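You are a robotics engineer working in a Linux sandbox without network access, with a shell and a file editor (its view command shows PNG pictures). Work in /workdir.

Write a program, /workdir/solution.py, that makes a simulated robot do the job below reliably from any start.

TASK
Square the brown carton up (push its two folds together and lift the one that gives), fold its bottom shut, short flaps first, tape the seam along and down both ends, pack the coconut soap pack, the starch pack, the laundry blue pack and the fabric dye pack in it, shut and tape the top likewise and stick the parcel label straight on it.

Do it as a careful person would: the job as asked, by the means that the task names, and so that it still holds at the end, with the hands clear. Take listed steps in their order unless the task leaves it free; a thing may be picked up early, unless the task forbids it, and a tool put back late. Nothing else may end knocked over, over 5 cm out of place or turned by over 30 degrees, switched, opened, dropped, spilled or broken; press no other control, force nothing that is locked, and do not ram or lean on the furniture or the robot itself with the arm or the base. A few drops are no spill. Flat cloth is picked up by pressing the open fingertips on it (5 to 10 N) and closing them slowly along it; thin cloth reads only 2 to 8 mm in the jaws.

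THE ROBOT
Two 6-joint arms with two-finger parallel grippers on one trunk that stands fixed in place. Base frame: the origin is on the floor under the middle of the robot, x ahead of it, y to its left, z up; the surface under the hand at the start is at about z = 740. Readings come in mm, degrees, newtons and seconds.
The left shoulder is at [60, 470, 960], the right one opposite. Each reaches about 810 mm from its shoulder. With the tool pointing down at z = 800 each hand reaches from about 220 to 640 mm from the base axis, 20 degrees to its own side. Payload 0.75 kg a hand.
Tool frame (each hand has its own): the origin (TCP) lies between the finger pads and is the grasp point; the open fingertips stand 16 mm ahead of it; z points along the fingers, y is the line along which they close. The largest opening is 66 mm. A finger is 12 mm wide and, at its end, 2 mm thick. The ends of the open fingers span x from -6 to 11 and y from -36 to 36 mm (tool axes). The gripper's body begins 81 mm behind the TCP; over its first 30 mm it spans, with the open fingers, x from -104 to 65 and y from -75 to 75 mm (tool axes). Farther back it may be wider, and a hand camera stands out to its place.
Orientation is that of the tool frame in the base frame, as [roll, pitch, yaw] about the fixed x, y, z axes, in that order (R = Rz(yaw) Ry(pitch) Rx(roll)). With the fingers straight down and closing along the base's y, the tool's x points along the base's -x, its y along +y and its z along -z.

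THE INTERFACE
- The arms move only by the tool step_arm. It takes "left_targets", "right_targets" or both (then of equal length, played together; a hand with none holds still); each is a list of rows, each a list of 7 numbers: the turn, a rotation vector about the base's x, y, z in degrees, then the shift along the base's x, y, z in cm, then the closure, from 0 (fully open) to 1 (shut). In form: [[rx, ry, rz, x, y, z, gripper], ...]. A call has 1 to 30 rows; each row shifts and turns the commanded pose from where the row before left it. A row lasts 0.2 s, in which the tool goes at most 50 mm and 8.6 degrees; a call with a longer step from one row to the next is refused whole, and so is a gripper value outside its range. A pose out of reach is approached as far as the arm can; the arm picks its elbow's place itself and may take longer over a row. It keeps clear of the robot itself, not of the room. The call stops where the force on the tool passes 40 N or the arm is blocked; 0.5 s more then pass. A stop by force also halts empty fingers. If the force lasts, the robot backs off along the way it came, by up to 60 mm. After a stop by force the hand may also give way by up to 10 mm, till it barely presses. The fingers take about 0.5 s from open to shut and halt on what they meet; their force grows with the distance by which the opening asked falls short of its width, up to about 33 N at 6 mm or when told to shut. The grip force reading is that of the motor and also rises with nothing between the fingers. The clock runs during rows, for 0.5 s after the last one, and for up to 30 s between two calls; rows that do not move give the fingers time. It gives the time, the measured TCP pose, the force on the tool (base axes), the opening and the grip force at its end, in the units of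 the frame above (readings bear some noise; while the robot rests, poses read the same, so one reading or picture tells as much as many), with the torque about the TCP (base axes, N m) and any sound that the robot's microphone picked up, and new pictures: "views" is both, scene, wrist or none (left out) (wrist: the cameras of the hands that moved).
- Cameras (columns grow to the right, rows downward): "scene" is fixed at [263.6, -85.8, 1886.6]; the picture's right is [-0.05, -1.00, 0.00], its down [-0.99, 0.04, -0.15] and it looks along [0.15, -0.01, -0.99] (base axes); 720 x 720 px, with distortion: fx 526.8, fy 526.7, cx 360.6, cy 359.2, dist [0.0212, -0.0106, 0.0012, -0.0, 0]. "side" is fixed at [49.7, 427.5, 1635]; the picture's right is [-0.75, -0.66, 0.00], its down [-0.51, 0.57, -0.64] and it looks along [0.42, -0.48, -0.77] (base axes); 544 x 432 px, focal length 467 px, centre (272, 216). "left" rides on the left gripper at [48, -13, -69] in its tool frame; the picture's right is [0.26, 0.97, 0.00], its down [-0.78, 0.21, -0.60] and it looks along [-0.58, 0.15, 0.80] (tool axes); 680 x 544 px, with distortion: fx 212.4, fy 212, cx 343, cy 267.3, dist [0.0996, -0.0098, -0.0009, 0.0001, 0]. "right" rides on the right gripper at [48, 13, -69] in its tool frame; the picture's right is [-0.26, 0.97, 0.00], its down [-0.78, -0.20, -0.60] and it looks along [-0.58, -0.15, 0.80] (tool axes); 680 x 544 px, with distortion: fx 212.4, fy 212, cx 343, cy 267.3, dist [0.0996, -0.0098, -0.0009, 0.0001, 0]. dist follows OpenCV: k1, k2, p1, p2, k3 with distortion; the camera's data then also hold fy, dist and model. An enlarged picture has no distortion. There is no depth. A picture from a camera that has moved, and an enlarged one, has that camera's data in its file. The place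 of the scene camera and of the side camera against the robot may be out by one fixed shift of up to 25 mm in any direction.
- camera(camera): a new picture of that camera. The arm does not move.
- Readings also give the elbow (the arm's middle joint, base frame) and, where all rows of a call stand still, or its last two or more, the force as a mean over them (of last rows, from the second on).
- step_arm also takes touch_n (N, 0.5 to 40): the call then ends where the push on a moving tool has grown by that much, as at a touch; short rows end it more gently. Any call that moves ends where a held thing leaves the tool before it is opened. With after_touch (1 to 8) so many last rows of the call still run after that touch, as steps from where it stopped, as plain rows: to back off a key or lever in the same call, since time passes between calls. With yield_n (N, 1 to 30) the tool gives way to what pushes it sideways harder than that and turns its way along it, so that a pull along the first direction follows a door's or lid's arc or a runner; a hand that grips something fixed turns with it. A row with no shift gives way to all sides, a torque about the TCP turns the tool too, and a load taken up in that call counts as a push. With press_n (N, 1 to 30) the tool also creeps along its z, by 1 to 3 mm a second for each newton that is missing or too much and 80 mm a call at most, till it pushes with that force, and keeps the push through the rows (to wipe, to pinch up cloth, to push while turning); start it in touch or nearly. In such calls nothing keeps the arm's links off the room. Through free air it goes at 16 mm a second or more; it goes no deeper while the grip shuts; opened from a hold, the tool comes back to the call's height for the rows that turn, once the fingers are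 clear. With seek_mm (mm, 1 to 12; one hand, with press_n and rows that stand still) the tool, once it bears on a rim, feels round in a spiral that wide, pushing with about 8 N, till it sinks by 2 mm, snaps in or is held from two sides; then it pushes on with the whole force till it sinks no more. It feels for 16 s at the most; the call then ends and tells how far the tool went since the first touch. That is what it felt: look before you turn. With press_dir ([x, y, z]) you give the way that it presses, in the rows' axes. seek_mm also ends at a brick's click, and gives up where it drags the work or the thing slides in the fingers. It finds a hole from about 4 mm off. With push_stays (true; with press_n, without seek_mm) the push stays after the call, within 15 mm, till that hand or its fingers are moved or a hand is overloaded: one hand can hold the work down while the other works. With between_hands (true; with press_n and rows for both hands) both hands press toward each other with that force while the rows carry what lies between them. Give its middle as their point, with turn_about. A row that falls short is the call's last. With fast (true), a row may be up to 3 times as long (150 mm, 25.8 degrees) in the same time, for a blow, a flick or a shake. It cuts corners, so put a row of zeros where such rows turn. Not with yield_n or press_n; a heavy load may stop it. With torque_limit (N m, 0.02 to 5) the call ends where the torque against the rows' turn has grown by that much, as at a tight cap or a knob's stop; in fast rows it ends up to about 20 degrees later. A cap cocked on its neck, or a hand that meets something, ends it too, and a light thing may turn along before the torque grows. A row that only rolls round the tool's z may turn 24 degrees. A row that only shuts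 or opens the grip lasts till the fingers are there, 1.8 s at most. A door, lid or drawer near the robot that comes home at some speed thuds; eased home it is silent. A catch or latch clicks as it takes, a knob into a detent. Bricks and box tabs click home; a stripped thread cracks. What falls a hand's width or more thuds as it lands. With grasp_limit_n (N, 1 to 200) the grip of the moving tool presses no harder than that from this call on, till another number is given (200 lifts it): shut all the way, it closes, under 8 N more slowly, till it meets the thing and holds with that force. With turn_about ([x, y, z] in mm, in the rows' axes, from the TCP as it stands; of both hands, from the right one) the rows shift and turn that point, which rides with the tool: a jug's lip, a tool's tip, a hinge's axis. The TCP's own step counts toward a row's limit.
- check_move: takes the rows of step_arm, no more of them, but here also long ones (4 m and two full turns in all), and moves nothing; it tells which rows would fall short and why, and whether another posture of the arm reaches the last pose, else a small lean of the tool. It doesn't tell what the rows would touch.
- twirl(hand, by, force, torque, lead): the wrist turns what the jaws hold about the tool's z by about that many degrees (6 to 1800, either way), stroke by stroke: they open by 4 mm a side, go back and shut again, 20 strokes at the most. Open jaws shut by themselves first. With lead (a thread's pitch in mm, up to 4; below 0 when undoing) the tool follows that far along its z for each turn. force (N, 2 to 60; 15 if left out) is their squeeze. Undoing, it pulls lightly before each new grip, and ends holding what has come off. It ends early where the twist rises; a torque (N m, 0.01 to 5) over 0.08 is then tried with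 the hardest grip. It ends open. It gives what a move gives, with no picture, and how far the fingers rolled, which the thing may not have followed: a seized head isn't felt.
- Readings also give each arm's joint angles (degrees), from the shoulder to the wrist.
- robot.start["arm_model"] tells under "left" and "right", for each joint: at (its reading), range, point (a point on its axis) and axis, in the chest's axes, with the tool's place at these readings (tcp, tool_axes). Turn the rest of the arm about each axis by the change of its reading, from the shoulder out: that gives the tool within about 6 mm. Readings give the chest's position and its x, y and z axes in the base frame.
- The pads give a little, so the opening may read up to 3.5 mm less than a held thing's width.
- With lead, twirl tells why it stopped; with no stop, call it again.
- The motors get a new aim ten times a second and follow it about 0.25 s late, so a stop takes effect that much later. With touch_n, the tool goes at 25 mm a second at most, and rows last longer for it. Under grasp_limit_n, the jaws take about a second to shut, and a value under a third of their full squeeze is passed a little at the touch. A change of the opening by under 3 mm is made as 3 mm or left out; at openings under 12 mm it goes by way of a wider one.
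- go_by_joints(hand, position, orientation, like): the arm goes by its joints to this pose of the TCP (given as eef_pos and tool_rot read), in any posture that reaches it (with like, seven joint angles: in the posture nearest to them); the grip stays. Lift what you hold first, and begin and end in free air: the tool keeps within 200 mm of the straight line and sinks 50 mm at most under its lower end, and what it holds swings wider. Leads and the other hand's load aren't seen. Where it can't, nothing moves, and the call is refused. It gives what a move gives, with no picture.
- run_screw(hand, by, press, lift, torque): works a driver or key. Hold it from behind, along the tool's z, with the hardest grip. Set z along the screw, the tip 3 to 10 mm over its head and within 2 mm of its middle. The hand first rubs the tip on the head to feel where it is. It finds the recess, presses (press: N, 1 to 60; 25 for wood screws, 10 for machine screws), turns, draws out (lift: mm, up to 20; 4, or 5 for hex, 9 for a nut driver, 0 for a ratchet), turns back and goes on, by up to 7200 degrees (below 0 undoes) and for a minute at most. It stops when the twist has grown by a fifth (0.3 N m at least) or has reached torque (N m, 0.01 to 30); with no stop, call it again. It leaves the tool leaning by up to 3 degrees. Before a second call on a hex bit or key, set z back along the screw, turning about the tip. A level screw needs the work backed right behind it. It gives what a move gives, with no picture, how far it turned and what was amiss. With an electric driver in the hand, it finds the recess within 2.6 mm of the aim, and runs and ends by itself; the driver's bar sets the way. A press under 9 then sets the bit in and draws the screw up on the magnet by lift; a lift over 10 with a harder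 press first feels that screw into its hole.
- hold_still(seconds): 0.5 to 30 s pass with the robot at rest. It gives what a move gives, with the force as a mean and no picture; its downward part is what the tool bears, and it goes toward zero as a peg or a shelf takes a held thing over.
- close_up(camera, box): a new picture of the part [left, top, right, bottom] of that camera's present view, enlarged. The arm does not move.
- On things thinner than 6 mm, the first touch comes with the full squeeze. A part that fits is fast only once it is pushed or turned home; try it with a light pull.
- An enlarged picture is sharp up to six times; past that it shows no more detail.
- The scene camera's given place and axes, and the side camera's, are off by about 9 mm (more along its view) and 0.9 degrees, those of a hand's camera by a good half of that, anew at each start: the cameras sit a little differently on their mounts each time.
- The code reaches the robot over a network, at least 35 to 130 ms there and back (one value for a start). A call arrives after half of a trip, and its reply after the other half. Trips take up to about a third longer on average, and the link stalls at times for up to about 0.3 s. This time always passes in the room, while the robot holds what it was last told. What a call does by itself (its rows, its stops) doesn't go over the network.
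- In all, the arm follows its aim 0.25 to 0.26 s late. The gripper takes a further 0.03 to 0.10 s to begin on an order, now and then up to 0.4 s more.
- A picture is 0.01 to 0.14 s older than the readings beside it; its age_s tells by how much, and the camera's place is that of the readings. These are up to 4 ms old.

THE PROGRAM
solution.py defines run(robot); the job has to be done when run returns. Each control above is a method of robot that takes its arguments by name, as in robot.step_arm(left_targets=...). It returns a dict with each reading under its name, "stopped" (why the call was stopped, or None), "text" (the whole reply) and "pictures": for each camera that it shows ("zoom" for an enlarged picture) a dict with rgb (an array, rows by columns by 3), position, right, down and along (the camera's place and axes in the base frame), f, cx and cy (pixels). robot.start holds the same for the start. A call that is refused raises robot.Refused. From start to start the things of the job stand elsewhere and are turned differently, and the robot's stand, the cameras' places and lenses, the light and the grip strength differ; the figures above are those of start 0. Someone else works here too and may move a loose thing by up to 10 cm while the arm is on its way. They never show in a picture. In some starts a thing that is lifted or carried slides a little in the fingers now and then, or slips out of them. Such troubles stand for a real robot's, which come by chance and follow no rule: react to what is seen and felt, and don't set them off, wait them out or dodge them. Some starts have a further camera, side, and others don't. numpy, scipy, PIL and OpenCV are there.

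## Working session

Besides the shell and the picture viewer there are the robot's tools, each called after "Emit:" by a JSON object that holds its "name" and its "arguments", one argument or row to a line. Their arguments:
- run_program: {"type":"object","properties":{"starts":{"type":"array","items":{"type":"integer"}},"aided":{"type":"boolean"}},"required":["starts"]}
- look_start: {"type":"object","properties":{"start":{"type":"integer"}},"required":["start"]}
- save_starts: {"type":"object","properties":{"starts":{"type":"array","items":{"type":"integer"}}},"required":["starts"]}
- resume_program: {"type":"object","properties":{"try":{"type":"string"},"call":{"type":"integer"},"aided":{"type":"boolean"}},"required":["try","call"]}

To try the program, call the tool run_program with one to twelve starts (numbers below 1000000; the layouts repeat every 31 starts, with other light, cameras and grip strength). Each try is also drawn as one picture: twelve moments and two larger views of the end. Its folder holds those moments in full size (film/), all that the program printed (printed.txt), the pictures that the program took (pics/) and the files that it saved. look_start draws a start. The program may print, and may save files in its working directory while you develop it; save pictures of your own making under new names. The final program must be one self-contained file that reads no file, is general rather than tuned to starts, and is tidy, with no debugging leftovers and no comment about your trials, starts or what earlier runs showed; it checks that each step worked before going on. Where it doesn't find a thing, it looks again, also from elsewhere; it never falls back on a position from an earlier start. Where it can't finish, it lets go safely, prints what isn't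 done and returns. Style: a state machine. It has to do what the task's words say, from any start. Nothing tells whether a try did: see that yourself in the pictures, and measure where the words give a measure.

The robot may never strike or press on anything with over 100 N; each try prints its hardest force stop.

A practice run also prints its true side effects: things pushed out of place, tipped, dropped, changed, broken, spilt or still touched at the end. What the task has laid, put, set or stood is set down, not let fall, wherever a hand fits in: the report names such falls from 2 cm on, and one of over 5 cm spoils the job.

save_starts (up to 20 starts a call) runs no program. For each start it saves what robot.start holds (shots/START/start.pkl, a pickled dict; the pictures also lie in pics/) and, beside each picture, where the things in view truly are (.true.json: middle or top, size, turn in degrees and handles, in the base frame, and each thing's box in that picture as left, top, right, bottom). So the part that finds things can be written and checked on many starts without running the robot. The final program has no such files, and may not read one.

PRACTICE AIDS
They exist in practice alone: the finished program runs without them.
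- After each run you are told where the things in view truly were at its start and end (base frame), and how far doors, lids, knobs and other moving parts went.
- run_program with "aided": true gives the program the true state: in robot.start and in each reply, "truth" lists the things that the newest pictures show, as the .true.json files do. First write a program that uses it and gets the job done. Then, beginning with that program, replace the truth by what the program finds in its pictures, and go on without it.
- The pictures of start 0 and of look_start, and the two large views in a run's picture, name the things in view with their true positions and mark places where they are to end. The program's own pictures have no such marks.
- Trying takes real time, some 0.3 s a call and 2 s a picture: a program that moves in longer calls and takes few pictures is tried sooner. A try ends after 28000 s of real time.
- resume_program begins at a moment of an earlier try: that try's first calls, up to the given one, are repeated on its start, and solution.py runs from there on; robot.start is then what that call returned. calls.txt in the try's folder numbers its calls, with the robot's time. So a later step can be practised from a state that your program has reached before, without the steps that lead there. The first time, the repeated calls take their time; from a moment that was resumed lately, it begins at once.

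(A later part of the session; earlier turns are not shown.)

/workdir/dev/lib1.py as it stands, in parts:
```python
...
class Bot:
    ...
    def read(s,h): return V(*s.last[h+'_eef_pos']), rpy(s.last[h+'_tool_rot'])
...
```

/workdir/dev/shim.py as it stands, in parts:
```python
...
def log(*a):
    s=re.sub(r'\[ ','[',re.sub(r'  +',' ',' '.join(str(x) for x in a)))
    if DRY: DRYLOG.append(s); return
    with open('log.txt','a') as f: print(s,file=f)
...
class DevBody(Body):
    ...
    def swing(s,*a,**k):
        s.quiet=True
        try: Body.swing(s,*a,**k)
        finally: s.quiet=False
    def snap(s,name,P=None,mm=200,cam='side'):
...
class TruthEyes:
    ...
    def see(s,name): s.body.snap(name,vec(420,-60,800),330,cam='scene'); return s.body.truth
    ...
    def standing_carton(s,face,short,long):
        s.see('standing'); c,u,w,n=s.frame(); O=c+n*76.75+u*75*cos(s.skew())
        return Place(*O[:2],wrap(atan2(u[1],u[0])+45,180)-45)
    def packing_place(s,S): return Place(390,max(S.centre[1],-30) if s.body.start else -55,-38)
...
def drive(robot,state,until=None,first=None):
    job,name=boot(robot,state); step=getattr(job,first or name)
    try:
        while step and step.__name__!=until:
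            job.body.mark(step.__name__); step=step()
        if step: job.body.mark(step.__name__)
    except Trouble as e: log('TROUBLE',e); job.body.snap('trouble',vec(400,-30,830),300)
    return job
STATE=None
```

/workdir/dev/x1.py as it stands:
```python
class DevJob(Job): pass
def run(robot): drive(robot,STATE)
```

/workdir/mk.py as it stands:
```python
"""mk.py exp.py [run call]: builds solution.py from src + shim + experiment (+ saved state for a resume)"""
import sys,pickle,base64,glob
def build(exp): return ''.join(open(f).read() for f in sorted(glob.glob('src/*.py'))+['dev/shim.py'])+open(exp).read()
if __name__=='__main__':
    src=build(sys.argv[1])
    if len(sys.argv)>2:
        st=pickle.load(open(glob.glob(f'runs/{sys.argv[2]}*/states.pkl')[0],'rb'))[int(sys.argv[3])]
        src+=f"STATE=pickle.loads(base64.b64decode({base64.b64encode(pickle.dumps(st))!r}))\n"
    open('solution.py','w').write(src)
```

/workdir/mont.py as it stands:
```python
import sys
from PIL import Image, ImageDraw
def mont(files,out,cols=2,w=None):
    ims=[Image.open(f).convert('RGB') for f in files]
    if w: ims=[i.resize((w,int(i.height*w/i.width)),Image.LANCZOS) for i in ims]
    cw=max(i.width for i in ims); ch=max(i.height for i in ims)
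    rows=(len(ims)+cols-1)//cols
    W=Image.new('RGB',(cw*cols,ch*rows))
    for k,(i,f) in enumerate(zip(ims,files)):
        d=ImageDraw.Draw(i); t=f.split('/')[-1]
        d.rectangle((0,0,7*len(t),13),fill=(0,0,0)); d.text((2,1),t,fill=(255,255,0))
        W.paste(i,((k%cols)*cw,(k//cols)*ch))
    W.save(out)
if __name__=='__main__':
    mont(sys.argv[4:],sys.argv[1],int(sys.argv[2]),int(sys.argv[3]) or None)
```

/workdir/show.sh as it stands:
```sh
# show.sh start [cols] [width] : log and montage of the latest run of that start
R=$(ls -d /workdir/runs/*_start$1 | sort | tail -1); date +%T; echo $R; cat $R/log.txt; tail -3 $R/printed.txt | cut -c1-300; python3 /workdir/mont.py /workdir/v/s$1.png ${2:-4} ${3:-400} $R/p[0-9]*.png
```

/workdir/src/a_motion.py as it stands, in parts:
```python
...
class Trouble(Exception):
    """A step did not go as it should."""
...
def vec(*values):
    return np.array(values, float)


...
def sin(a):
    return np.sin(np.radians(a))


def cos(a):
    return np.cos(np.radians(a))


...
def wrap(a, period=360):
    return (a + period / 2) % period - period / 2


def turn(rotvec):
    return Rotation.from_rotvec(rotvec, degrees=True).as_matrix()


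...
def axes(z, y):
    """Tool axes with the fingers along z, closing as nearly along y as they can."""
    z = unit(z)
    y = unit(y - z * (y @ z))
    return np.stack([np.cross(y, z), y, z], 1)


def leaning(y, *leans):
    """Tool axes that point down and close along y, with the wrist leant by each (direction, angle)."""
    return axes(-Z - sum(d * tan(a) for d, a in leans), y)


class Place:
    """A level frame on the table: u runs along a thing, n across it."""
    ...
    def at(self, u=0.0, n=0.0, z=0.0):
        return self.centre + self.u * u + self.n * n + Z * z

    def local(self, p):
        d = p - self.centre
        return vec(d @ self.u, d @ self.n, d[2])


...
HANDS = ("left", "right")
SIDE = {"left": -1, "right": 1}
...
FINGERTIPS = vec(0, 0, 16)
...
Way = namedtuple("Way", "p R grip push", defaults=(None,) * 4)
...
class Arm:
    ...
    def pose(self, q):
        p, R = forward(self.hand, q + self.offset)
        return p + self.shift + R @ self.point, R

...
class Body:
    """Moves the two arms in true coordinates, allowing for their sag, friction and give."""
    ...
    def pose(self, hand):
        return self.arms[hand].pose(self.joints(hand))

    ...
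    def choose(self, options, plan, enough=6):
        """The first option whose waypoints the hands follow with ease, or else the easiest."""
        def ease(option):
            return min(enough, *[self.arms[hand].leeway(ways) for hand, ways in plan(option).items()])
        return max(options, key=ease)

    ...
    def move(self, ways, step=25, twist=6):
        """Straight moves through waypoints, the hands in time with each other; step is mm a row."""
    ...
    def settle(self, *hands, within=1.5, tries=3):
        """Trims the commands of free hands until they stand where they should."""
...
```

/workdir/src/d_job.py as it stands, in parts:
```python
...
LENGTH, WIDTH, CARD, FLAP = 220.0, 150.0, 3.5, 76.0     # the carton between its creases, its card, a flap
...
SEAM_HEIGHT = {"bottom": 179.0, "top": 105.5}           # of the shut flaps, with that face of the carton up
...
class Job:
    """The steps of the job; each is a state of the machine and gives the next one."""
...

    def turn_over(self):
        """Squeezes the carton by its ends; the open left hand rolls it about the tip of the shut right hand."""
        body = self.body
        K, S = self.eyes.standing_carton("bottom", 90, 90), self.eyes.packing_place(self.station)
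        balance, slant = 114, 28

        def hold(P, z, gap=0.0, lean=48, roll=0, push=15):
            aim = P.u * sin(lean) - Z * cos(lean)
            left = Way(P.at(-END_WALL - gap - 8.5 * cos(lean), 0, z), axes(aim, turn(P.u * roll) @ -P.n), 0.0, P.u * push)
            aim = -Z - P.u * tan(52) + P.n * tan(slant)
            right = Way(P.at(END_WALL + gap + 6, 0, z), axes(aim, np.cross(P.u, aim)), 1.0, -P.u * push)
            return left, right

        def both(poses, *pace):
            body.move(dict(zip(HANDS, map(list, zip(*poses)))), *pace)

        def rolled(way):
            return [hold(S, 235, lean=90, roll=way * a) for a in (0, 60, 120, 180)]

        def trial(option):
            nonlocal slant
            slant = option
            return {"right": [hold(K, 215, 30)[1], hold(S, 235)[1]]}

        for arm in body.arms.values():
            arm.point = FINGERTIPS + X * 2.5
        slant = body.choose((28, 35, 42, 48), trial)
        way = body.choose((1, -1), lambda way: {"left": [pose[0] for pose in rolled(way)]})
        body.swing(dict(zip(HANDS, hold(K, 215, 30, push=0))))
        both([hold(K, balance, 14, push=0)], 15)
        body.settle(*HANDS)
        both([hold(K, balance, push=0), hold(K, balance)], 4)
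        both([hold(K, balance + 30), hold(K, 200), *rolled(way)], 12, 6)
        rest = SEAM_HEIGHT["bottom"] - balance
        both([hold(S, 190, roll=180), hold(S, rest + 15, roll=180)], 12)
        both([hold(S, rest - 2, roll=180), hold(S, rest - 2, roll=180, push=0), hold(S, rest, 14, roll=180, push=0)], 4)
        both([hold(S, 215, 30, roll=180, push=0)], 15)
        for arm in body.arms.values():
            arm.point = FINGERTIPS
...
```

```bash
cd /workdir && cat > dev/x2.py <<'E'
class DevJob(Job):
    def go(s):
        b=s.body; b.quiet=True
        for lean,flip,grip in ((88,1,0.),(75,1,0.),(75,-1,0.),(55,-1,0.),(88,1,1.)):
            K=s.eyes.standing_carton('bottom',90,90)
            def w(h,z,gap=0,push=0):
                d=K.n*SIDE[h]; aim=d*sin(lean)-Z*cos(lean); y=np.cross(d,Z)*flip
                R=axes(aim,y) if h=='left' else leaning(K.n,(-K.n,38),(K.u,20)); edge=abs(R[:,0]@d*8.5)+(h=='right')*2
                return Way(K.at(0,-SIDE[h]*(78.5+gap+edge),z),R,grip if h=='left' else 1.0,d*push)
            for a in b.arms.values(): a.point=FINGERTIPS+X*2.5
            both=lambda *a,step=5: b.move({h:w(h,*a) for h in HANDS},step)
            try:
                b.swing({h:w(h,220,30) for h in HANDS}); both(145,14,step=15); both(145,0,0); both(145,0,15); both(165,0,15)
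                b.snap(None,K.at(0,0,150),200); log(lean,flip,grip,[(K.local(b.pose(h)[0]).round(),b.reading[h+'_contact_force']) for h in HANDS],b.truth['c back wall']['centre'])
                both(145,0,15); both(145,0,0); both(145,14); both(220,30,step=15)
            except Trouble as e: log(lean,flip,e)
def run(robot): drive(robot,STATE,first='go',until='pack')
E
python3 mk.py dev/x2.py 045_start15 94
```

```text
(no output)
```

Emit:
{"name": "resume_program", "arguments": {
  "try": "045_start15",
  "call": 94,
  "aided": true
}}

```text
start 15: the program ran to its end; ended at 293 s after 55 calls; force stops 0; side effects: none; picture: runs/047_start15/film.png
truly, at the start (base frame, mm): brown carton middle [446.0, -10.0, 742.0], turned -90.0 degrees; coconut soap pack middle [427.0, 347.0, 762.0], turned -34.0 degrees; brown carton inside top [401.0, -10.0, 818.0], turned -90.0 degrees; starch pack middle [377.0, 274.0, 761.0], turned -34.0 degrees; laundry blue pack middle [533.0, 274.0, 759.0], turned -34.0 degrees; fabric dye pack middle [483.0, 202.0, 758.0], turned -34.0 degrees; parcel label middle [420.0, -522.0, 815.0], turned -90.0 degrees; brown carton back bottom flap middle [357.0, -160.0, 751.0], turned to 0.0 degrees (shut 90.0, open 0.0); brown carton back wall middle [446.0, -160.0, 751.0], turned to 178.0 degrees (shut 90.0, open 0.0); brown carton front bottom flap middle [357.0, -10.0, 742.0], turned to 0.0 degrees (shut 90.0, open 0.0); brown carton left bottom flap middle [361.0, 25.0, 748.0], turned to 0.0 degrees (shut 90.0, open 0.0); goods tray middle [455.0, 274.0, 745.0], turned -124.0 degrees; brown carton left wall middle [446.0, 25.0, 748.0], turned to 2.0 degrees (shut 90.0, open 0.0); brown carton back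 top flap middle [535.0, -160.0, 751.0], turned to 0.0 degrees (shut 90.0, open 0.0); brown carton front top flap middle [535.0, -10.0, 742.0], turned to 0.0 degrees (shut 90.0, open 0.0); brown carton left top flap middle [531.0, 25.0, 748.0], turned to 0.0 degrees (shut 90.0, open 0.0)
truly, at the end (base frame, mm): brown carton middle [323.0, -130.0, 866.0], turned -32.0 degrees; coconut soap pack middle [427.0, 347.0, 762.0], turned -34.0 degrees; brown carton inside top [363.0, -64.0, 911.0], turned -32.0 degrees; starch pack middle [377.0, 274.0, 761.0], turned -34.0 degrees; laundry blue pack middle [533.0, 274.0, 759.0], turned -34.0 degrees; fabric dye pack middle [483.0, 202.0, 758.0], turned -34.0 degrees; parcel label middle [420.0, -522.0, 815.0], turned -90.0 degrees; brown carton front bottom flap middle [343.0, -97.0, 917.0], turned to 90.3 degrees (shut 90.0, open 0.0); brown carton back bottom flap middle [383.0, -31.0, 917.0], turned to 90.3 degrees (shut 90.0, open 0.0); brown carton back wall middle [403.0, 1.0, 866.0], turned to 90.1 degrees (shut 90.0, open 0.0); brown carton right bottom flap middle [426.0, -103.0, 913.0], turned to 90.2 degrees (shut 90.0, open 0.0); brown carton left bottom flap middle [300.0, -25.0, 913.0], turned to 90.3 degrees (shut 90.0, open 0.0); brown carton right wall middle [458.0, -123.0, 866.0], turned to 89.9 degrees (shut 90.0, open 0.0); brown carton back top flap middle [403.0, 1.0, 778.0], turned to 0.6 degrees (shut 90.0, open 0.0); brown carton left wall middle [268.0, -5.0, 866.0], turned to 89.9 degrees (shut 90.0, open 0.0); brown carton front top flap middle [323.0, -129.0, 778.0], turned to 0.4 degrees (shut 90.0, open 0.0)
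truly, parts that move: brown carton back bottom flap turns from 90 (shut) to 0 (open) degrees: 0 at the start, 0 to 90.6 on the way, 90.3 at the end; brown carton back wall turns from 90 (shut) to 0 (open) degrees: 178 at the start, 90 to 178 on the way, 90.1 at the end; brown carton front bottom flap turns from 90 (shut) to 0 (open) degrees: 0 at the start, 0 to 90.6 on the way, 90.3 at the end; brown carton left bottom flap turns from 90 (shut) to 0 (open) degrees: 0 at the start, 0 to 94.6 on the way, 90.3 at the end; brown carton left wall turns from 90 (shut) to 0 (open) degrees: 2 at the start, 2 to 90 on the way, 89.9 at the end; brown carton back top flap turns from 90 (shut) to 0 (open) degrees: 0 at the start, 0 to 0.6 on the way, 0.6 at the end; brown carton front top flap turns from 90 (shut) to 0 (open) degrees: 0 at the start, 0 to 1.6 on the way, 0.4 at the end; brown carton left top flap turns from 90 (shut) to 0 (open) degrees: 0 at the start, 0 to 0 on the way, 0 at the end
```

```bash
cd /workdir && sh show.sh 15 3 400 | sed 's/ bB91.*(\[/ ([/'
```

```text
20:31:59
/workdir/runs/047_start15
== go @94 t217
 T fB91 rB94 rW90 ([337, -107, 866], -35.0, 90)
#97 l p[435 31 886] e[0 -1 1] F[-14 9 5] g66 r p[325 -121 882] e[-2 0 -3] F[2 0 4] g0
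#98 l p[428 21 885] e[1 1 0] F[14 -5 -8] g66 r p[335 -110 882] e[0 0 -3] F[-10 -9 3] g0
#99 l p[426 20 885] e[0 0 0] F[18 11 -6] g66 r p[335 -110 882] e[0 0 -3] F[-16 -22 2] g0
#100 l p[425 19 904] e[-2 -1 -1] F[26 4 -8] g66 r p[333 -111 899] e[-2 -1 -6] F[-9 -15 -11] g0
 T ([335, -110, 883], -35.0, 89)
88 1 0.0 [(array([-1., 77., 164.]), [25.8, 4.5, -8.0]), (array([-1., -82., 159.]), [-9.0, -15.0, -10.7])] [423.0, 16.0, 886.0]
#102 l p[426 18 887] e[-1 -2 2] F[-7 25 8] g66 r p[333 -111 882] e[-1 -1 -3] F[-6 -15 8] g0
#103 l p[427 19 886] e[0 -1 1] F[-9 8 4] g66 r p[333 -111 880] e[-2 -1 -5] F[-5 -5 3] g0
#104 l p[434 30 886] e[-1 -1 1] F[-15 8 5] g66 r p[327 -121 883] e[0 0 -2] F[10 8 -4] g0
#105 l p[444 45 959] e[0 0 -1] F[14 -8 -5] g66 r p[318 -134 959] e[0 1 -1] F[1 2 -7] g0
 T bB90 bW90 fB91 lB94 lW90 rB94 rW90 ([336, -111, 866], -35.0, 90)
#108 l p[432 28 883] e[-3 -1 -2] F[-11 8 4] g66 r p[326 -126 883] e[0 0 -2] F[2 0 5] g0
#109 l p[427 17 882] e[0 0 -3] F[15 -6 -6] g66 r p[334 -114 882] e[0 0 -3] F[-9 -10 2] g0
#110 l p[427 17 882] e[0 0 -3] F[23 7 -6] g66 r p[334 -114 882] e[0 0 -3] F[-12 -18 3] g0
#111 l p[423 16 900] e[-3 -1 -5] F[18 8 -6] g66 r p[331 -114 900] e[-3 0 -5] F[-9 -13 -10] g0
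 T bB90 bW90 fB90 lB93 lW90 rB93 rW90 ([332, -113, 884], -35.0, 90)
75 1 0.0 [(array([-2., 78., 160.]), [18.5, 8.1, -6.3]), (array([-2., -83., 160.]), [-8.6, -12.7, -10.1])] [420.0, 12.0, 885.0]
#113 l p[425 16 886] e[-2 -1 1] F[-5 26 5] g66 r p[331 -114 882] e[-2 0 -3] F[-8 -16 7] g0
#114 l p[428 16 884] e[1 -1 -1] F[-15 12 3] g66 r p[332 -115 880] e[-2 -1 -5] F[-1 -3 6] g0
#115 l p[437 28 887] e[2 -1 2] F[-17 8 4] g66 r p[325 -124 883] e[0 2 -2] F[9 8 -4] g0
#116 l p[446 41 959] e[1 -1 -1] F[0 0 -6] g66 r p[318 -137 961] e[1 1 1] F[-1 2 -7] g0
 T bB90 bW90 fB90 lB93 lW90 rB93 rW90 ([335, -114, 866], -35.0, 90)
#119 l p[434 25 884] e[0 -1 -1] F[-8 5 3] g66 r p[325 -129 881] e[1 -1 -4] F[2 0 6] g0
#120 l p[427 14 881] e[1 0 -4] F[18 -7 -5] g66 r p[335 -118 881] e[2 -1 -4] F[-11 -10 3] g0
#121 l p[427 14 882] e[1 0 -3] F[13 14 -5] g66 r p[335 -117 881] e[2 0 -4] F[-16 -21 3] g0
#122 l p[425 13 900] e[-1 -2 -5] F[24 5 -7] g66 r p[332 -118 898] e[-1 -1 -7] F[-9 -15 -10] g0
 T bB90 bW90 fB90 lB92 lW90 rB92 rW90 ([332, -115, 883], -35.0, 89)
75 -1 0.0 [(array([0., 78., 160.]), [24.2, 4.6, -7.0]), (array([-1., -82., 158.]), [-8.6, -14.8, -9.5])] [421.0, 10.0, 885.0]
#124 l p[425 13 885] e[0 -1 0] F[6 19 4] g66 r p[332 -117 882] e[-1 0 -3] F[-8 -16 8] g0
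#125 l p[427 13 883] e[1 -1 -2] F[-15 10 4] g66 r p[332 -118 880] e[-1 -1 -5] F[-3 -4 2] g0
#126 l p[435 23 886] e[1 -3 1] F[-18 8 4] g66 r p[325 -127 883] e[0 1 -2] F[10 8 -4] g0
#127 l p[444 38 958] e[1 -1 -2] F[0 -1 -6] g66 r p[317 -141 959] e[2 1 -1] F[0 2 -9] g0
 T bB90 bW90 fB90 lB92 lW90 rB92 rW90 ([333, -115, 866], -36.0, 90)
#130 l p[434 25 885] e[0 -2 0] F[3 0 4] g66 r p[321 -128 881] e[-2 1 -4] F[2 -1 5] g0
#131 l p[426 15 883] e[0 -1 -2] F[6 -2 1] g66 r p[332 -118 883] e[1 0 -2] F[-9 -8 0] g0
#132 l p[427 14 881] e[1 -1 -4] F[8 16 0] g66 r p[332 -117 883] e[1 1 -2] F[-14 -18 4] g0
#133 l p[427 11 904] e[0 -4 -1] F[16 8 -5] g66 r p[329 -117 900] e[-2 1 -5] F[-8 -11 -9] g0
 T bB90 bW90 fB90 lB92 lW90 rB92 rW90 ([330, -116, 883], -35.0, 90)
55 -1 0.0 [(array([3., 80., 164.]), [16.3, 8.5, -4.9]), (array([-2., -81., 160.]), [-8.1, -10.6, -9.3])] [419.0, 9.0, 883.0]
#135 l p[427 11 883] e[1 -4 -2] F[13 11 3] g66 r p[328 -117 882] e[-2 1 -3] F[-8 -13 9] g0
#136 l p[426 14 880] e[0 -2 -5] F[1 1 2] g66 r p[329 -117 881] e[-1 1 -4] F[-1 -1 5] g0
#137 l p[434 25 884] e[0 -2 -1] F[-16 10 2] g66 r p[325 -129 883] e[2 0 -2] F[11 8 -4] g0
#138 l p[446 38 957] e[2 -2 -3] F[-1 -1 -5] g66 r p[316 -141 958] e[3 1 -2] F[1 2 -9] g0
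 T bB90 bW90 fB90 lB91 lW90 rB91 rW90 ([330, -115, 866], -35.0, 90)
#141 l p[429 21 886] e[1 -2 1] F[-14 10 6] g0 r p[321 -130 882] e[2 0 -3] F[2 0 5] g0
#142 l p[423 12 885] e[3 0 0] F[16 -5 -6] g0 r p[330 -119 881] e[2 -1 -4] F[-10 -11 2] g0
#143 l p[423 12 885] e[3 0 0] F[26 5 -8] g0 r p[329 -117 881] e[1 1 -4] F[-16 -17 2] g0
#144 l p[422 9 904] e[2 -3 -1] F[25 3 -7] g0 r p[327 -118 899] e[-1 0 -6] F[-10 -12 -10] g0
 T bB90 bW90 fB90 lB91 lW90 rB91 rW90 ([326, -115, 883], -37.0, 89)
88 1 1.0 [(array([3., 78., 164.]), [25.0, 3.0, -6.7]), (array([-1., -81., 159.]), [-9.8, -12.4, -10.3])] [418.0, 8.0, 886.0]
#146 l p[422 9 889] e[2 -3 4] F[-4 24 7] g0 r p[327 -118 881] e[-1 0 -4] F[-7 -13 8] g0
#147 l p[424 10 888] e[4 -2 3] F[5 0 3] g0 r p[328 -117 882] e[0 1 -3] F[-3 -2 7] g0
#148 l p[429 21 886] e[1 -2 1] F[-16 8 6] g0 r p[323 -131 882] e[3 -1 -3] F[9 8 -5] g0
#149 l p[437 35 958] e[0 -1 -2] F[18 -10 -6] g0 r p[314 -142 959] e[3 1 -1] F[1 2 -8] g0
```

```bash
cd /workdir && python3 - <<'E'
s=open('dev/shim.py').read()
s=s.replace("        s.quiet=True\n        try: Body.swing(s,*a,**k)\n        finally: s.quiet=False","        was=s.quiet; s.quiet=True\n        try: Body.swing(s,*a,**k)\n        finally: s.quiet=was")
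open('dev/shim.py','w').write(s)
s=open('src/d_job.py').read()
a=s.index('    def turn_over(self):'); b=s.index('        for arm in body.arms.values():\n            arm.point = FINGERTIPS\n        self.face')
s=s[:a]+'''    def turn_over(self):
        """Squeezes the carton by its long walls; the open left hand rolls it about the tip of the shut right hand."""
        body = self.body
        K, S = self.eyes.standing_carton("bottom", 90, 90), self.eyes.packing_place(self.station)
        balance, wall = 114, WIDTH / 2 + CARD

        def hold(P, z, lean, roll, gap=0.0, push=15):
            aim = -P.n * sin(lean) - Z * cos(lean)
            left = Way(P.at(0, wall + gap + 8.5 * cos(lean), z), axes(aim, turn(P.n * roll) @ -P.u), 0.0, -P.n * push)
            right = Way(P.at(0, -wall - gap - 4, z), leaning(P.n, (-P.n, 52), (P.u, 35)), 1.0, P.n * push)
            return left, right

        def both(poses, *pace):
            body.move(dict(zip(HANDS, map(list, zip(*poses)))), *pace)

        def rolled(way):
            return [hold(S, 205, 90, way * a) for a in (0, 60, 120, 180)]

        for arm in body.arms.values():
            arm.point = FINGERTIPS + X * 2.5
        way = body.choose((1, -1), lambda way: {"left": [pose[0] for pose in rolled(way)]})
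        body.swing(dict(zip(HANDS, hold(K, 215, 60, 0, 30, 0))))
        both([hold(K, balance, 68, 0, 14, 0)], 15)
        body.settle(*HANDS)
        both([hold(K, balance, 68, 0, 0, 0), hold(K, balance, 68, 0)], 4)
        both([hold(K, balance + 30, 70, 0), hold(K, 180, 75, 0), *rolled(way)], 12, 6)
        rest = SEAM_HEIGHT["bottom"] - balance
        both([hold(S, 150, 70, 180), hold(S, rest + 15, 55, 180)], 12, 5)
        both([hold(S, rest - 2, 55, 180), hold(S, rest - 2, 55, 180, 0, 0), hold(S, rest, 55, 180, 14, 0)], 4)
        both([hold(S, 215, 55, 180, 30, 0)], 15)
'''+s[b:]
open('src/d_job.py','w').write(s)
E
python3 dev/dry.py dev/x1.py "USE=(0,15,9);TURN=6;TWIST=7" | grep "^[0-9]\|turn_"
cat > dev/x2.py <<'E'
class DevJob(Job):
    def go(s):
        b=s.body; mv=b.move; n=[0]; b.quiet=False
        def move(ways,*a,**k):
            n[0]+=1
            if n[0]<3: return mv(ways,*a,**k)
            L,R=ways['left'],ways['right']; h=max(1,len(L)//2)
            for i in range(0,len(L),h):
                mv({'left':L[i:i+h],'right':R[i:i+h]},*a,**k); b.snap('m',vec(390,-40,900),260); c=b.truth['c']['centre']
                if c[2]<868 and n[0]==3: raise Trouble('down')
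        b.move=move
        try: return s.turn_over()
        finally: del b.move
def run(robot): drive(robot,STATE,first='go',until='pack')
E
python3 mk.py dev/x2.py 045_start15 94
```

```text
return_gunB reach 590(9) marg 2(0) q5 15(0) low 84(0) box -2(9) ('right', array([ 73.,   0., 149.]), 'fabric dye pack')
turn_overB reach 601(0) marg 0(0) q5 31(9) gap 151(15) low 57(15) 
turn_overT reach 598(0) marg 12(0) q5 35(9) gap 227(9) low 227(0) 
return_gunT reach 538(9) marg 2(0) q5 15(0) low 84(0) box -2(9) ('right', array([ 73.,   0., 149.]), 'fabric dye pack')
```

Emit:
{"name": "resume_program", "arguments": {
  "try": "045_start15",
  "call": 94,
  "aided": true
}}

```text
start 15: the program ran to its end; ended at 275 s after 34 calls; force stops 0; side effects: none; picture: runs/048_start15/film.png
truly, at the start (base frame, mm): brown carton middle [446.0, -10.0, 742.0], turned -90.0 degrees; coconut soap pack middle [427.0, 347.0, 762.0], turned -34.0 degrees; brown carton inside top [401.0, -10.0, 818.0], turned -90.0 degrees; starch pack middle [377.0, 274.0, 761.0], turned -34.0 degrees; laundry blue pack middle [533.0, 274.0, 759.0], turned -34.0 degrees; fabric dye pack middle [483.0, 202.0, 758.0], turned -34.0 degrees; parcel label middle [420.0, -522.0, 815.0], turned -90.0 degrees; brown carton back bottom flap middle [357.0, -160.0, 751.0], turned to 0.0 degrees (shut 90.0, open 0.0); brown carton back wall middle [446.0, -160.0, 751.0], turned to 178.0 degrees (shut 90.0, open 0.0); brown carton front bottom flap middle [357.0, -10.0, 742.0], turned to 0.0 degrees (shut 90.0, open 0.0); brown carton left bottom flap middle [361.0, 25.0, 748.0], turned to 0.0 degrees (shut 90.0, open 0.0); goods tray middle [455.0, 274.0, 745.0], turned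 -124.0 degrees; brown carton left wall middle [446.0, 25.0, 748.0], turned to 2.0 degrees (shut 90.0, open 0.0); brown carton back top flap middle [535.0, -160.0, 751.0], turned to 0.0 degrees (shut 90.0, open 0.0); brown carton front top flap middle [535.0, -10.0, 742.0], turned to 0.0 degrees (shut 90.0, open 0.0); brown carton left top flap middle [531.0, 25.0, 748.0], turned to 0.0 degrees (shut 90.0, open 0.0)
truly, at the end (base frame, mm): brown carton middle [414.0, -148.0, 792.0], turned 146.0 degrees; coconut soap pack middle [427.0, 347.0, 762.0], turned -34.0 degrees; brown carton inside top [457.0, -85.0, 748.0], turned 146.0 degrees; starch pack middle [377.0, 274.0, 761.0], turned -34.0 degrees; laundry blue pack middle [533.0, 274.0, 759.0], turned -34.0 degrees; fabric dye pack middle [483.0, 202.0, 758.0], turned -34.0 degrees; parcel label middle [420.0, -522.0, 815.0], turned -90.0 degrees; brown carton front top flap middle [402.0, -167.0, 874.0], turned to -36.6 degrees (shut 90.0, open 0.0); blue tape gun middle [454.0, -375.0, 769.0], turned -4.0 degrees; label feeder middle [446.0, -522.0, 777.0], turned -90.0 degrees; goods tray middle [455.0, 274.0, 745.0], turned -124.0 degrees; brown carton left top flap middle [550.0, -146.0, 877.0], turned to -0.1 degrees (shut 90.0, open 0.0); orange t-shirt middle [404.0, 634.0, 776.0], its own corners (two of the hem, then the upper outer ends) [[325.0, 630.0, 745.0], [397.0, 638.0, 745.0], [453.0, 536.0, 745.0], [349.0, 711.0, 745.0]], the middle of its top edge [488.0, 611.0, 749.0], 20% lying open; white wash basket middle [401.0, 625.0, 780.0], turned -90.0 degrees; brown carton right top flap middle [364.0, -23.0, 877.0], turned to 0.1 degrees (shut 90.0, open 0.0); brown carton left wall middle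 [550.0, -146.0, 792.0], turned to 90.0 degrees (shut 90.0, open 0.0)
truly, parts that move: brown carton back bottom flap turns from 90 (shut) to 0 (open) degrees: 0 at the start, 0 to 90.6 on the way, 90.3 at the end; brown carton back wall turns from 90 (shut) to 0 (open) degrees: 178 at the start, 90 to 178 on the way, 90 at the end; brown carton front bottom flap turns from 90 (shut) to 0 (open) degrees: 0 at the start, 0 to 90.6 on the way, 90.4 at the end; brown carton left bottom flap turns from 90 (shut) to 0 (open) degrees: 0 at the start, 0 to 94.6 on the way, 91.6 at the end; brown carton left wall turns from 90 (shut) to 0 (open) degrees: 2 at the start, 2 to 90 on the way, 90 at the end; brown carton back top flap turns from 90 (shut) to 0 (open) degrees: 0 at the start, -75.1 to 0.6 on the way, -40.6 at the end; brown carton front top flap turns from 90 (shut) to 0 (open) degrees: 0 at the start, -67.5 to 1.2 on the way, -36.6 at the end; brown carton left top flap turns from 90 (shut) to 0 (open) degrees: 0 at the start, -0.1 to 0 on the way, -0.1 at the end
```

```bash
cd /workdir && sh show.sh 15 4 300 | sed 's/ T bB9.*(\[/ ([/'
```

```text
20:35:32
/workdir/runs/048_start15
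== go @94 t217
 T fB91 rB94 rW90 ([337, -107, 866], -35.0, 90)
#97 l p[436 33 856] e[0 -1 2] F[-13 9 4] g66 r p[324 -122 852] e[-1 1 -2] F[-6 -5 4] g0
#101 l p[426 21 850] e[-2 -1 -4] F[4 16 -2] g66 r p[335 -112 856] e[2 0 2] F[-14 -17 3] g0
#102 l p[434 30 943] e[-5 -2 -2] F[-9 21 2] g66 r p[338 -97 945] e[-1 -2 0] F[-8 -14 -9] g0
 ([339, -95, 955], -38.0, 91)
#104 l p[436 30 937] e[-3 -2 -8] F[26 1 -7] g66 r p[337 -94 950] e[-2 1 5] F[-8 -8 -4] g0
 ([338, -94, 935], 142.0, 95)
#106 l p[436 33 882] e[-4 -1 -8] F[29 0 -7] g66 r p[338 -94 893] e[-2 1 3] F[-7 -7 5] g0
 ([340, -96, 876], 143.0, 94)
#108 l p[438 34 817] e[-4 -2 -3] F[10 10 3] g66 r p[338 -94 825] e[-1 1 5] F[-11 -12 7] g0
 ([355, -105, 861], 142.0, 90)
#110 l p[440 32 803] e[-2 -3 0] F[-1 18 5] g66 r p[339 -94 809] e[-1 1 6] F[-16 -17 10] g0
 ([357, -105, 861], 142.0, 90)
#112 l p[440 34 801] e[-1 -2 -2] F[-14 8 3] g66 r p[339 -93 807] e[0 2 4] F[-6 -5 6] g0
 ([371, -116, 856], 142.0, 90)
 NOTE {'heard': 'thud'}
#114 l p[450 47 805] e[0 0 0] F[-18 8 4] g66 r p[331 -108 808] e[1 -2 3] F[7 6 -9] g0
 ([408, -145, 792], 141.0, 90)
#116 l p[460 60 949] e[0 0 -6] F[1 -1 -6] g66 r p[322 -121 958] e[2 -2 3] F[0 2 -7] g0
 ([408, -145, 792], 141.0, 90)
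== spread_flaps @118 t253
 T lW90 ([408, -145, 792], 141.0, 90)
#121 l p[504 -53 893] e[0 1 -11] F[4 -6 4] g0 r p[410 -119 910] e[1 -2 6] F[2 2 5] g0
#125 l p[537 12 868] e[0 0 1] F[2 -6 9] g0 r p[376 -182 866] e[0 2 -1] F[12 9 2] g0
#127 l p[520 -37 965] e[0 -1 7] F[-14 16 -5] g0 r p[394 -136 957] e[1 -1 -1] F[1 0 -7] g0
== pack @128 t275
```

View /workdir/v/s15.png

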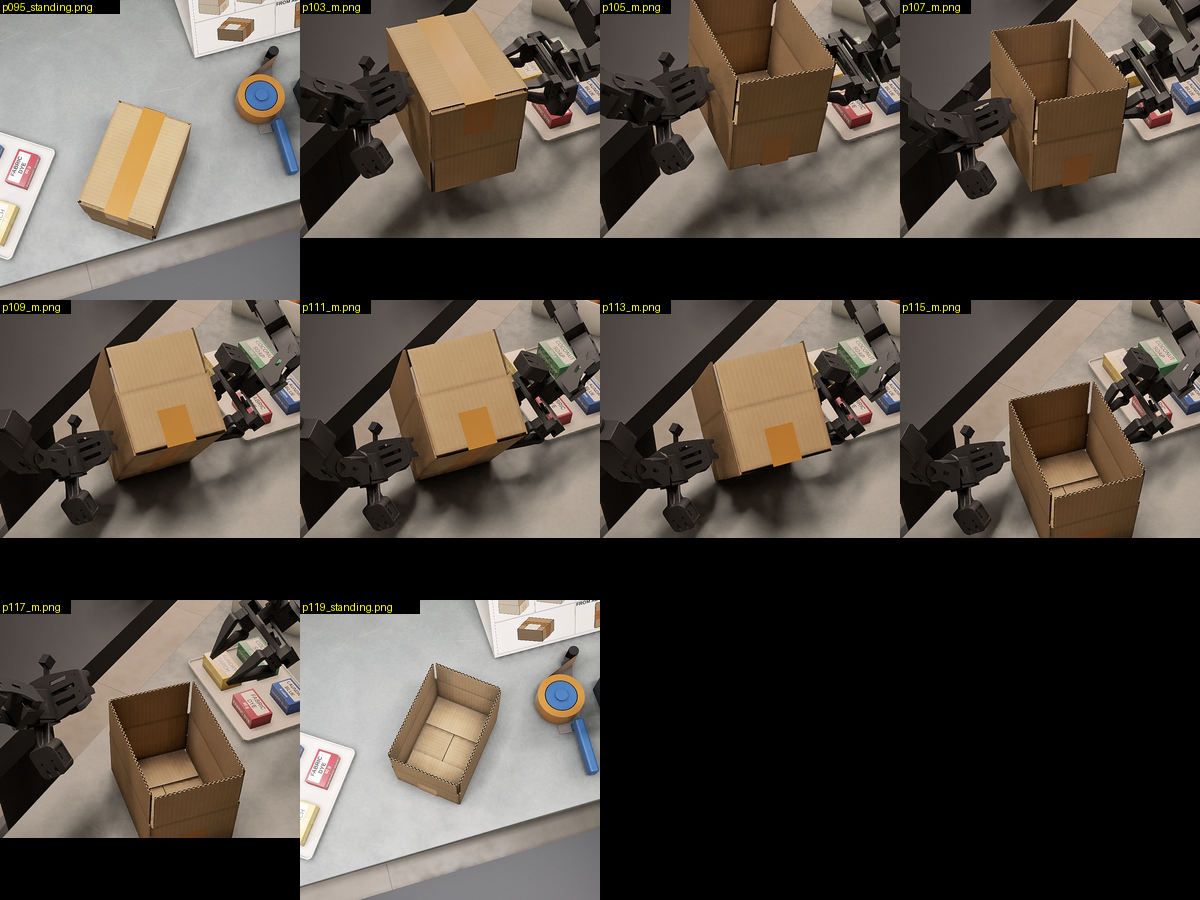

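```bash
cd /workdir && cat > dev/x2.py <<'E'
class DevJob(Job):
    def go(s):
        b=s.body; b.quiet=True
        for lean,flip,grip,F,ends in ((60,1,0.5,15,0),(48,1,0.5,15,0),(68,-1,0.5,6,0),(55,-1,0.5,15,1)):
            K=s.eyes.standing_carton('bottom',90,90); half=78.5
            if ends: K=Place(*K.centre[:2],K.heading+90); half=113.5
            def w(h,z,gap=0,push=0):
                d=K.n*SIDE[h]; aim=d*sin(lean)-Z*cos(lean); y=np.cross(d,Z)*flip
                R=axes(aim,y) if h=='left' else leaning(K.n,(-K.n,45),(K.u,-35 if ends else 35)); edge=abs(R[:,0]@d*8.5)+(h=='right')*2
                return Way(K.at(0,-SIDE[h]*(half+gap+edge),z),R,grip if h=='left' else 1.0,d*push)
            for a in b.arms.values(): a.point=FINGERTIPS+X*2.5
            both=lambda *a,step=5: b.move({h:w(h,*a) for h in HANDS},step)
            try:
                b.swing({h:w(h,220,30) for h in HANDS}); both(125,14,step=15); both(125,0,0); both(125,0,F); both(145,0,F)
                b.snap(None,K.at(0,0,150),200); log(lean,flip,F,ends,[(K.local(b.pose(h)[0]).round()) for h in HANDS],[b.truth.get(f'c {k} wall',{}).get('centre',[0,0,0])[2] for k in ('back','left','right')])
                both(125,0,F); both(125,0,0); both(125,14); both(220,30,step=15)
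            except Trouble as e: log(lean,flip,e)
def run(robot): drive(robot,STATE,first='go',until='pack')
E
python3 mk.py dev/x2.py 045_start15 94
```

```text
(no output)
```

Emit:
{"name": "resume_program", "arguments": {
  "try": "045_start15",
  "call": 94,
  "aided": true
}}

```text
start 15: the program ran to its end; ended at 282 s after 45 calls; force stops 0; side effects: none; picture: runs/049_start15/film.png
truly, at the start (base frame, mm): brown carton middle [446.0, -10.0, 742.0], turned -90.0 degrees; coconut soap pack middle [427.0, 347.0, 762.0], turned -34.0 degrees; brown carton inside top [401.0, -10.0, 818.0], turned -90.0 degrees; starch pack middle [377.0, 274.0, 761.0], turned -34.0 degrees; laundry blue pack middle [533.0, 274.0, 759.0], turned -34.0 degrees; fabric dye pack middle [483.0, 202.0, 758.0], turned -34.0 degrees; parcel label middle [420.0, -522.0, 815.0], turned -90.0 degrees; brown carton back bottom flap middle [357.0, -160.0, 751.0], turned to 0.0 degrees (shut 90.0, open 0.0); brown carton back wall middle [446.0, -160.0, 751.0], turned to 178.0 degrees (shut 90.0, open 0.0); brown carton front bottom flap middle [357.0, -10.0, 742.0], turned to 0.0 degrees (shut 90.0, open 0.0); brown carton left bottom flap middle [361.0, 25.0, 748.0], turned to 0.0 degrees (shut 90.0, open 0.0); goods tray middle [455.0, 274.0, 745.0], turned -124.0 degrees; brown carton left wall middle [446.0, 25.0, 748.0], turned to 2.0 degrees (shut 90.0, open 0.0); brown carton back top flap middle [535.0, -160.0, 751.0], turned to 0.0 degrees (shut 90.0, open 0.0); brown carton front top flap middle [535.0, -10.0, 742.0], turned to 0.0 degrees (shut 90.0, open 0.0); brown carton left top flap middle [531.0, 25.0, 748.0], turned to 0.0 degrees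 (shut 90.0, open 0.0)
truly, at the end (base frame, mm): brown carton middle [320.0, -120.0, 866.0], turned -35.0 degrees; coconut soap pack middle [427.0, 347.0, 762.0], turned -34.0 degrees; brown carton inside top [364.0, -57.0, 911.0], turned -35.0 degrees; starch pack middle [377.0, 274.0, 761.0], turned -34.0 degrees; laundry blue pack middle [533.0, 274.0, 759.0], turned -34.0 degrees; fabric dye pack middle [483.0, 202.0, 758.0], turned -34.0 degrees; parcel label middle [420.0, -522.0, 815.0], turned -90.0 degrees; brown carton right bottom flap middle [424.0, -99.0, 913.0], turned to 90.7 degrees (shut 90.0, open 0.0); brown carton left bottom flap middle [303.0, -15.0, 913.0], turned to 90.9 degrees (shut 90.0, open 0.0); brown carton right wall middle [455.0, -120.0, 866.0], turned to 90.0 degrees (shut 90.0, open 0.0); brown carton left wall middle [272.0, 7.0, 866.0], turned to 90.0 degrees (shut 90.0, open 0.0); brown carton back bottom flap middle [385.0, -25.0, 917.0], turned to 90.4 degrees (shut 90.0, open 0.0); brown carton front bottom flap middle [342.0, -88.0, 917.0], turned to 90.4 degrees (shut 90.0, open 0.0); brown carton left top flap middle [272.0, 7.0, 782.0], turned to -0.0 degrees (shut 90.0, open 0.0); brown carton right top flap middle [455.0, -120.0, 782.0], turned to -0.0 degrees (shut 90.0, open 0.0); brown carton back wall middle [407.0, 7.0, 866.0], turned to 90.0 degrees (shut 90.0, open 0.0)
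truly, parts that move: brown carton back bottom flap turns from 90 (shut) to 0 (open) degrees: 0 at the start, 0 to 90.6 on the way, 90.4 at the end; brown carton back wall turns from 90 (shut) to 0 (open) degrees: 178 at the start, 90 to 178 on the way, 90 at the end; brown carton front bottom flap turns from 90 (shut) to 0 (open) degrees: 0 at the start, 0 to 90.6 on the way, 90.4 at the end; brown carton left bottom flap turns from 90 (shut) to 0 (open) degrees: 0 at the start, 0 to 94.6 on the way, 90.9 at the end; brown carton left wall turns from 90 (shut) to 0 (open) degrees: 2 at the start, 2 to 90 on the way, 90 at the end; brown carton back top flap turns from 90 (shut) to 0 (open) degrees: 0 at the start, 0 to 0.6 on the way, 0.5 at the end; brown carton front top flap turns from 90 (shut) to 0 (open) degrees: 0 at the start, 0 to 1.2 on the way, 0.5 at the end; brown carton left top flap turns from 90 (shut) to 0 (open) degrees: 0 at the start, 0 to 0 on the way, -0 at the end
```

```bash
cd /workdir && sh show.sh 15 4 300 | sed 's/ T bB9.*(\[/ ([/'
```

```text
20:38:53
/workdir/runs/049_start15
== go @94 t217
 T fB91 rB94 rW90 ([337, -107, 866], -35.0, 90)
 ([335, -108, 885], -35.0, 91)
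60 1 15 0 [array([0., 81., 143.]), array([-3., -81., 141.])] [884.0, 884.0, 884.0]
 ([334, -109, 866], -35.0, 90)
 ([330, -110, 885], -35.0, 91)
48 1 15 0 [array([1., 81., 144.]), array([-3., -82., 142.])] [883.0, 884.0, 884.0]
 ([329, -110, 866], -35.0, 90)
 ([327, -111, 884], -35.0, 93)
68 -1 6 0 [array([-0., 81., 142.]), array([-2., -81., 141.])] [877.0, 881.0, 881.0]
 ([326, -111, 866], -35.0, 90)
 ([321, -120, 882], -35.0, 90)
55 -1 15 1 [array([-1., 117., 144.]), array([1., -113., 140.])] [881.0, 879.0, 883.0]
```

```bash
cd /workdir && python3 - <<'E'
s=open('src/d_job.py').read()
s=s.replace("balance, wall = 114, WIDTH / 2 + CARD","balance, wall = 96, WIDTH / 2 + CARD")
s=s.replace("def hold(P, z, lean, roll, gap=0.0, push=15):","def hold(P, z, lean, roll, gap=0.0, push=18):")
s=s.replace("turn(P.n * roll) @ -P.u), 0.0, -P.n * push)","turn(P.n * roll) @ -P.u), 0.45, -P.n * push)")
s=s.replace("balance, 68,","balance, 60,").replace("hold(K, balance + 30, 70, 0), hold(K, 180, 75, 0)","hold(K, balance + 40, 60, 0), hold(K, 195, 70, 0)")
s=s.replace("hold(S, 150, 70, 180), hold(S, rest + 15, 55, 180)","hold(S, 150, 80, 180), hold(S, rest + 15, 66, 180)").replace(", 55, 180",", 66, 180").replace("hold(S, 215, 66, 180, 30, 0)","hold(S, 215, 55, 180, 30, 0)")
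open('src/d_job.py','w').write(s)
E
cat > dev/x2.py <<'E'
class DevJob(Job):
    def watch(s,f,skip,mm=260):
        b=s.body; mv=b.move; n=[0]; b.quiet=False
        def move(ways,*a,**k):
            n[0]+=1; mv(ways,*a,**k)
            if n[0] in skip: b.snap('m',vec(400,-30,850),mm)
        b.move=move
        try: return f()
        finally: del b.move
    def go(s): return s.watch(s.turn_over,(3,4,5))
    def pack(s):
        r=s.watch(lambda:Job.pack(s),(4,),200); t=s.body.truth; s.body.snap(None,vec(400,-30,850),150,'scene'); t=s.body.truth; K=s.eyes.standing_carton('top',0,0)
        log('  P',K.centre[:2],[(K.local(vec(*t[k]['centre'])).round(),round(wrap(t[k]['yaw']-K.heading,180)),t[k].get('tilt')) for k in s.packed if k in t]); return r
def run(robot): drive(robot,STATE,first='go',until='fetch_gun')
E
python3 mk.py dev/x2.py 045_start15 94
```

```text
(no output)
```

Emit:
{"name": "resume_program", "arguments": {
  "try": "045_start15",
  "call": 94,
  "aided": true
}}

```text
start 15: the program crashed; ended at 250 s after 16 calls; force stops 0; side effects: none; picture: runs/050_start15/film.png
truly, at the start (base frame, mm): brown carton middle [446.0, -10.0, 742.0], turned -90.0 degrees; coconut soap pack middle [427.0, 347.0, 762.0], turned -34.0 degrees; brown carton inside top [401.0, -10.0, 818.0], turned -90.0 degrees; starch pack middle [377.0, 274.0, 761.0], turned -34.0 degrees; laundry blue pack middle [533.0, 274.0, 759.0], turned -34.0 degrees; fabric dye pack middle [483.0, 202.0, 758.0], turned -34.0 degrees; parcel label middle [420.0, -522.0, 815.0], turned -90.0 degrees; brown carton back bottom flap middle [357.0, -160.0, 751.0], turned to 0.0 degrees (shut 90.0, open 0.0); brown carton back wall middle [446.0, -160.0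, 751.0], turned to 178.0 degrees (shut 90.0, open 0.0); brown carton front bottom flap middle [357.0, -10.0, 742.0], turned to 0.0 degrees (shut 90.0, open 0.0); brown carton left bottom flap middle [361.0, 25.0, 748.0], turned to 0.0 degrees (shut 90.0, open 0.0); goods tray middle [455.0, 274.0, 745.0], turned -124.0 degrees; brown carton left wall middle [446.0, 25.0, 748.0], turned to 2.0 degrees (shut 90.0, open 0.0); brown carton back top flap middle [535.0, -160.0, 751.0], turned to 0.0 degrees (shut 90.0, open 0.0); brown carton front top flap middle [535.0, -10.0, 742.0], turned to 0.0 degrees (shut 90.0, open 0.0); brown carton left top flap middle [531.0, 25.0, 748.0], turned to 0.0 degrees (shut 90.0, open 0.0)
truly, at the end (base frame, mm): brown carton middle [347.0, -99.0, 792.0], turned 142.0 degrees; coconut soap pack middle [427.0, 347.0, 762.0], turned -34.0 degrees; brown carton inside top [394.0, -38.0, 748.0], turned 142.0 degrees; starch pack middle [377.0, 274.0, 761.0], turned -34.0 degrees; laundry blue pack middle [533.0, 274.0, 759.0], turned -34.0 degrees; fabric dye pack middle [483.0, 202.0, 758.0], turned -34.0 degrees; parcel label middle [420.0, -522.0, 815.0], turned -90.0 degrees; label feeder middle [446.0, -522.0, 777.0], turned -90.0 degrees; blue tape gun middle [454.0, -375.0, 769.0], turned -4.0 degrees; brown carton front top flap middle [347.0, -98.0, 881.0], turned to 1.2 degrees (shut 90.0, open 0.0); goods tray middle [455.0, 274.0, 745.0], turned -124.0 degrees; orange t-shirt middle [404.0, 634.0, 776.0], its own corners (two of the hem, then the upper outer ends) [[325.0, 630.0, 745.0], [397.0, 638.0, 745.0], [453.0, 536.0, 745.0], [349.0, 711.0, 745.0]], the middle of its top edge [488.0, 611.0, 749.0], 20% lying open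; brown carton left top flap middle [482.0, -107.0, 877.0], turned to -0.0 degrees (shut 90.0, open 0.0); white wash basket middle [401.0, 625.0, 780.0], turned -90.0 degrees; brown carton right top flap middle [306.0, 31.0, 877.0], turned to -0.0 degrees (shut 90.0, open 0.0); brown carton back top flap middle [441.0, 22.0, 881.0], turned to 0.4 degrees (shut 90.0, open 0.0)
truly, parts that move: brown carton back bottom flap turns from 90 (shut) to 0 (open) degrees: 0 at the start, 0 to 90.6 on the way, 90.4 at the end; brown carton back wall turns from 90 (shut) to 0 (open) degrees: 178 at the start, 90 to 178 on the way, 90 at the end; brown carton front bottom flap turns from 90 (shut) to 0 (open) degrees: 0 at the start, 0 to 90.6 on the way, 90.5 at the end; brown carton left bottom flap turns from 90 (shut) to 0 (open) degrees: 0 at the start, 0 to 94.6 on the way, 92 at the end; brown carton left wall turns from 90 (shut) to 0 (open) degrees: 2 at the start, 2 to 90 on the way, 90 at the end; brown carton back top flap turns from 90 (shut) to 0 (open) degrees: 0 at the start, 0 to 0.6 on the way, 0.4 at the end; brown carton front top flap turns from 90 (shut) to 0 (open) degrees: 0 at the start, 0 to 1.2 on the way, 1.2 at the end; brown carton left top flap turns from 90 (shut) to 0 (open) degrees: 0 at the start, 0 to 0 on the way, -0 at the end
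  return _methods._mean(a, axis=axis, dtype=dtype,
  ret = ret.dtype.type(ret / rcount)
Traceback (most recent call last):
  File "solution.py", line 900, in run
    def run(robot): drive(robot,STATE,first='go',until='fetch_gun')
                    ~~~~~^^^^^^^^^^^^^^^^^^^^^^^^^^^^^^^^^^^^^^^^^^
  File "solution.py", line 882, in drive
    job.body.mark(step.__name__); step=step()
                                       ~~~~^^
  File "solution.py", line 711, in spread_flaps
    K = self.eyes.standing_carton("top", 0, 0)
  File "solution.py", line 851, in standing_carton
    s.see('standing'); c,u,w,n=s.frame(); O=c+n*76.75+u*75*cos(s.skew())
                               ~~~~~~~^^
  File "solution.py", line 840, in frame
    u=unit(u-W*(u@W)); return c,u,W,np.cross(u,W)
                ~^~
ValueError: matmul: Input operand 1 does not have enough dimensions (has 0, gufunc core with signature (n?,k),(k,m?)->(n?,m?) requires 1)
```

```bash
cd /workdir && sh show.sh 15 5 300 | sed 's/ T bB9.*(\[/ ([/'
```

```text
20:41:25
/workdir/runs/050_start15
== go @94 t217
 T fB91 rB94 rW90 ([337, -107, 866], -35.0, 90)
#97 l p[435 34 837] e[-2 0 1] F[-9 7 3] g36 r p[325 -122 834] e[0 2 -2] F[-6 -5 5] g0
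#100 l p[429 21 833] e[0 -3 -3] F[22 7 -3] g36 r p[335 -112 837] e[1 0 1] F[-13 -18 5] g0
#102 l p[437 29 939] e[-2 -2 -6] F[31 2 -8] g36 r p[336 -94 948] e[-3 1 3] F[-11 -13 -5] g0
 ([343, -99, 917], 143.0, 93)
#104 l p[436 32 830] e[-5 -3 -8] F[22 6 -8] g36 r p[337 -95 841] e[-2 0 3] F[-7 -8 8] g0
 ([344, -100, 810], 142.0, 94)
#106 l p[449 45 822] e[0 -1 -1] F[-18 8 4] g36 r p[331 -107 825] e[0 -1 2] F[8 7 -9] g0
 ([347, -99, 792], 142.0, 90)
#108 l p[461 59 951] e[2 -1 -4] F[1 0 -6] g36 r p[322 -120 956] e[1 -1 1] F[0 2 -8] g0
== spread_flaps @109 t250
 T ([347, -99, 792], 142.0, 90)
    u=unit(u-W*(u@W)); return c,u,W,np.cross(u,W)
                ~^~
ValueError: matmul: Input operand 1 does not have enough dimensions (has 0, gufunc core with signature (n?,k),(k,m?)->(n?,m?) requires 1)
```

```bash
cd /workdir && python3 - <<'E'
s=open('dev/shim.py').read()
s=s.replace("        s.see('standing'); c,u,w,n","        t=s.see('standing')\n        if face=='top': h=wrap(t['c']['yaw']+45,180)-45; K=Place(*t['c']['centre'][:2],t['c']['yaw']); return Place(*K.at(0,-76.75)[:2],h)\n        c,u,w,n")
open('dev/shim.py','w').write(s)
E
sed -i "s/first='go',//" dev/x2.py; python3 mk.py dev/x2.py 050_start15 109
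```

```text
(no output)
```

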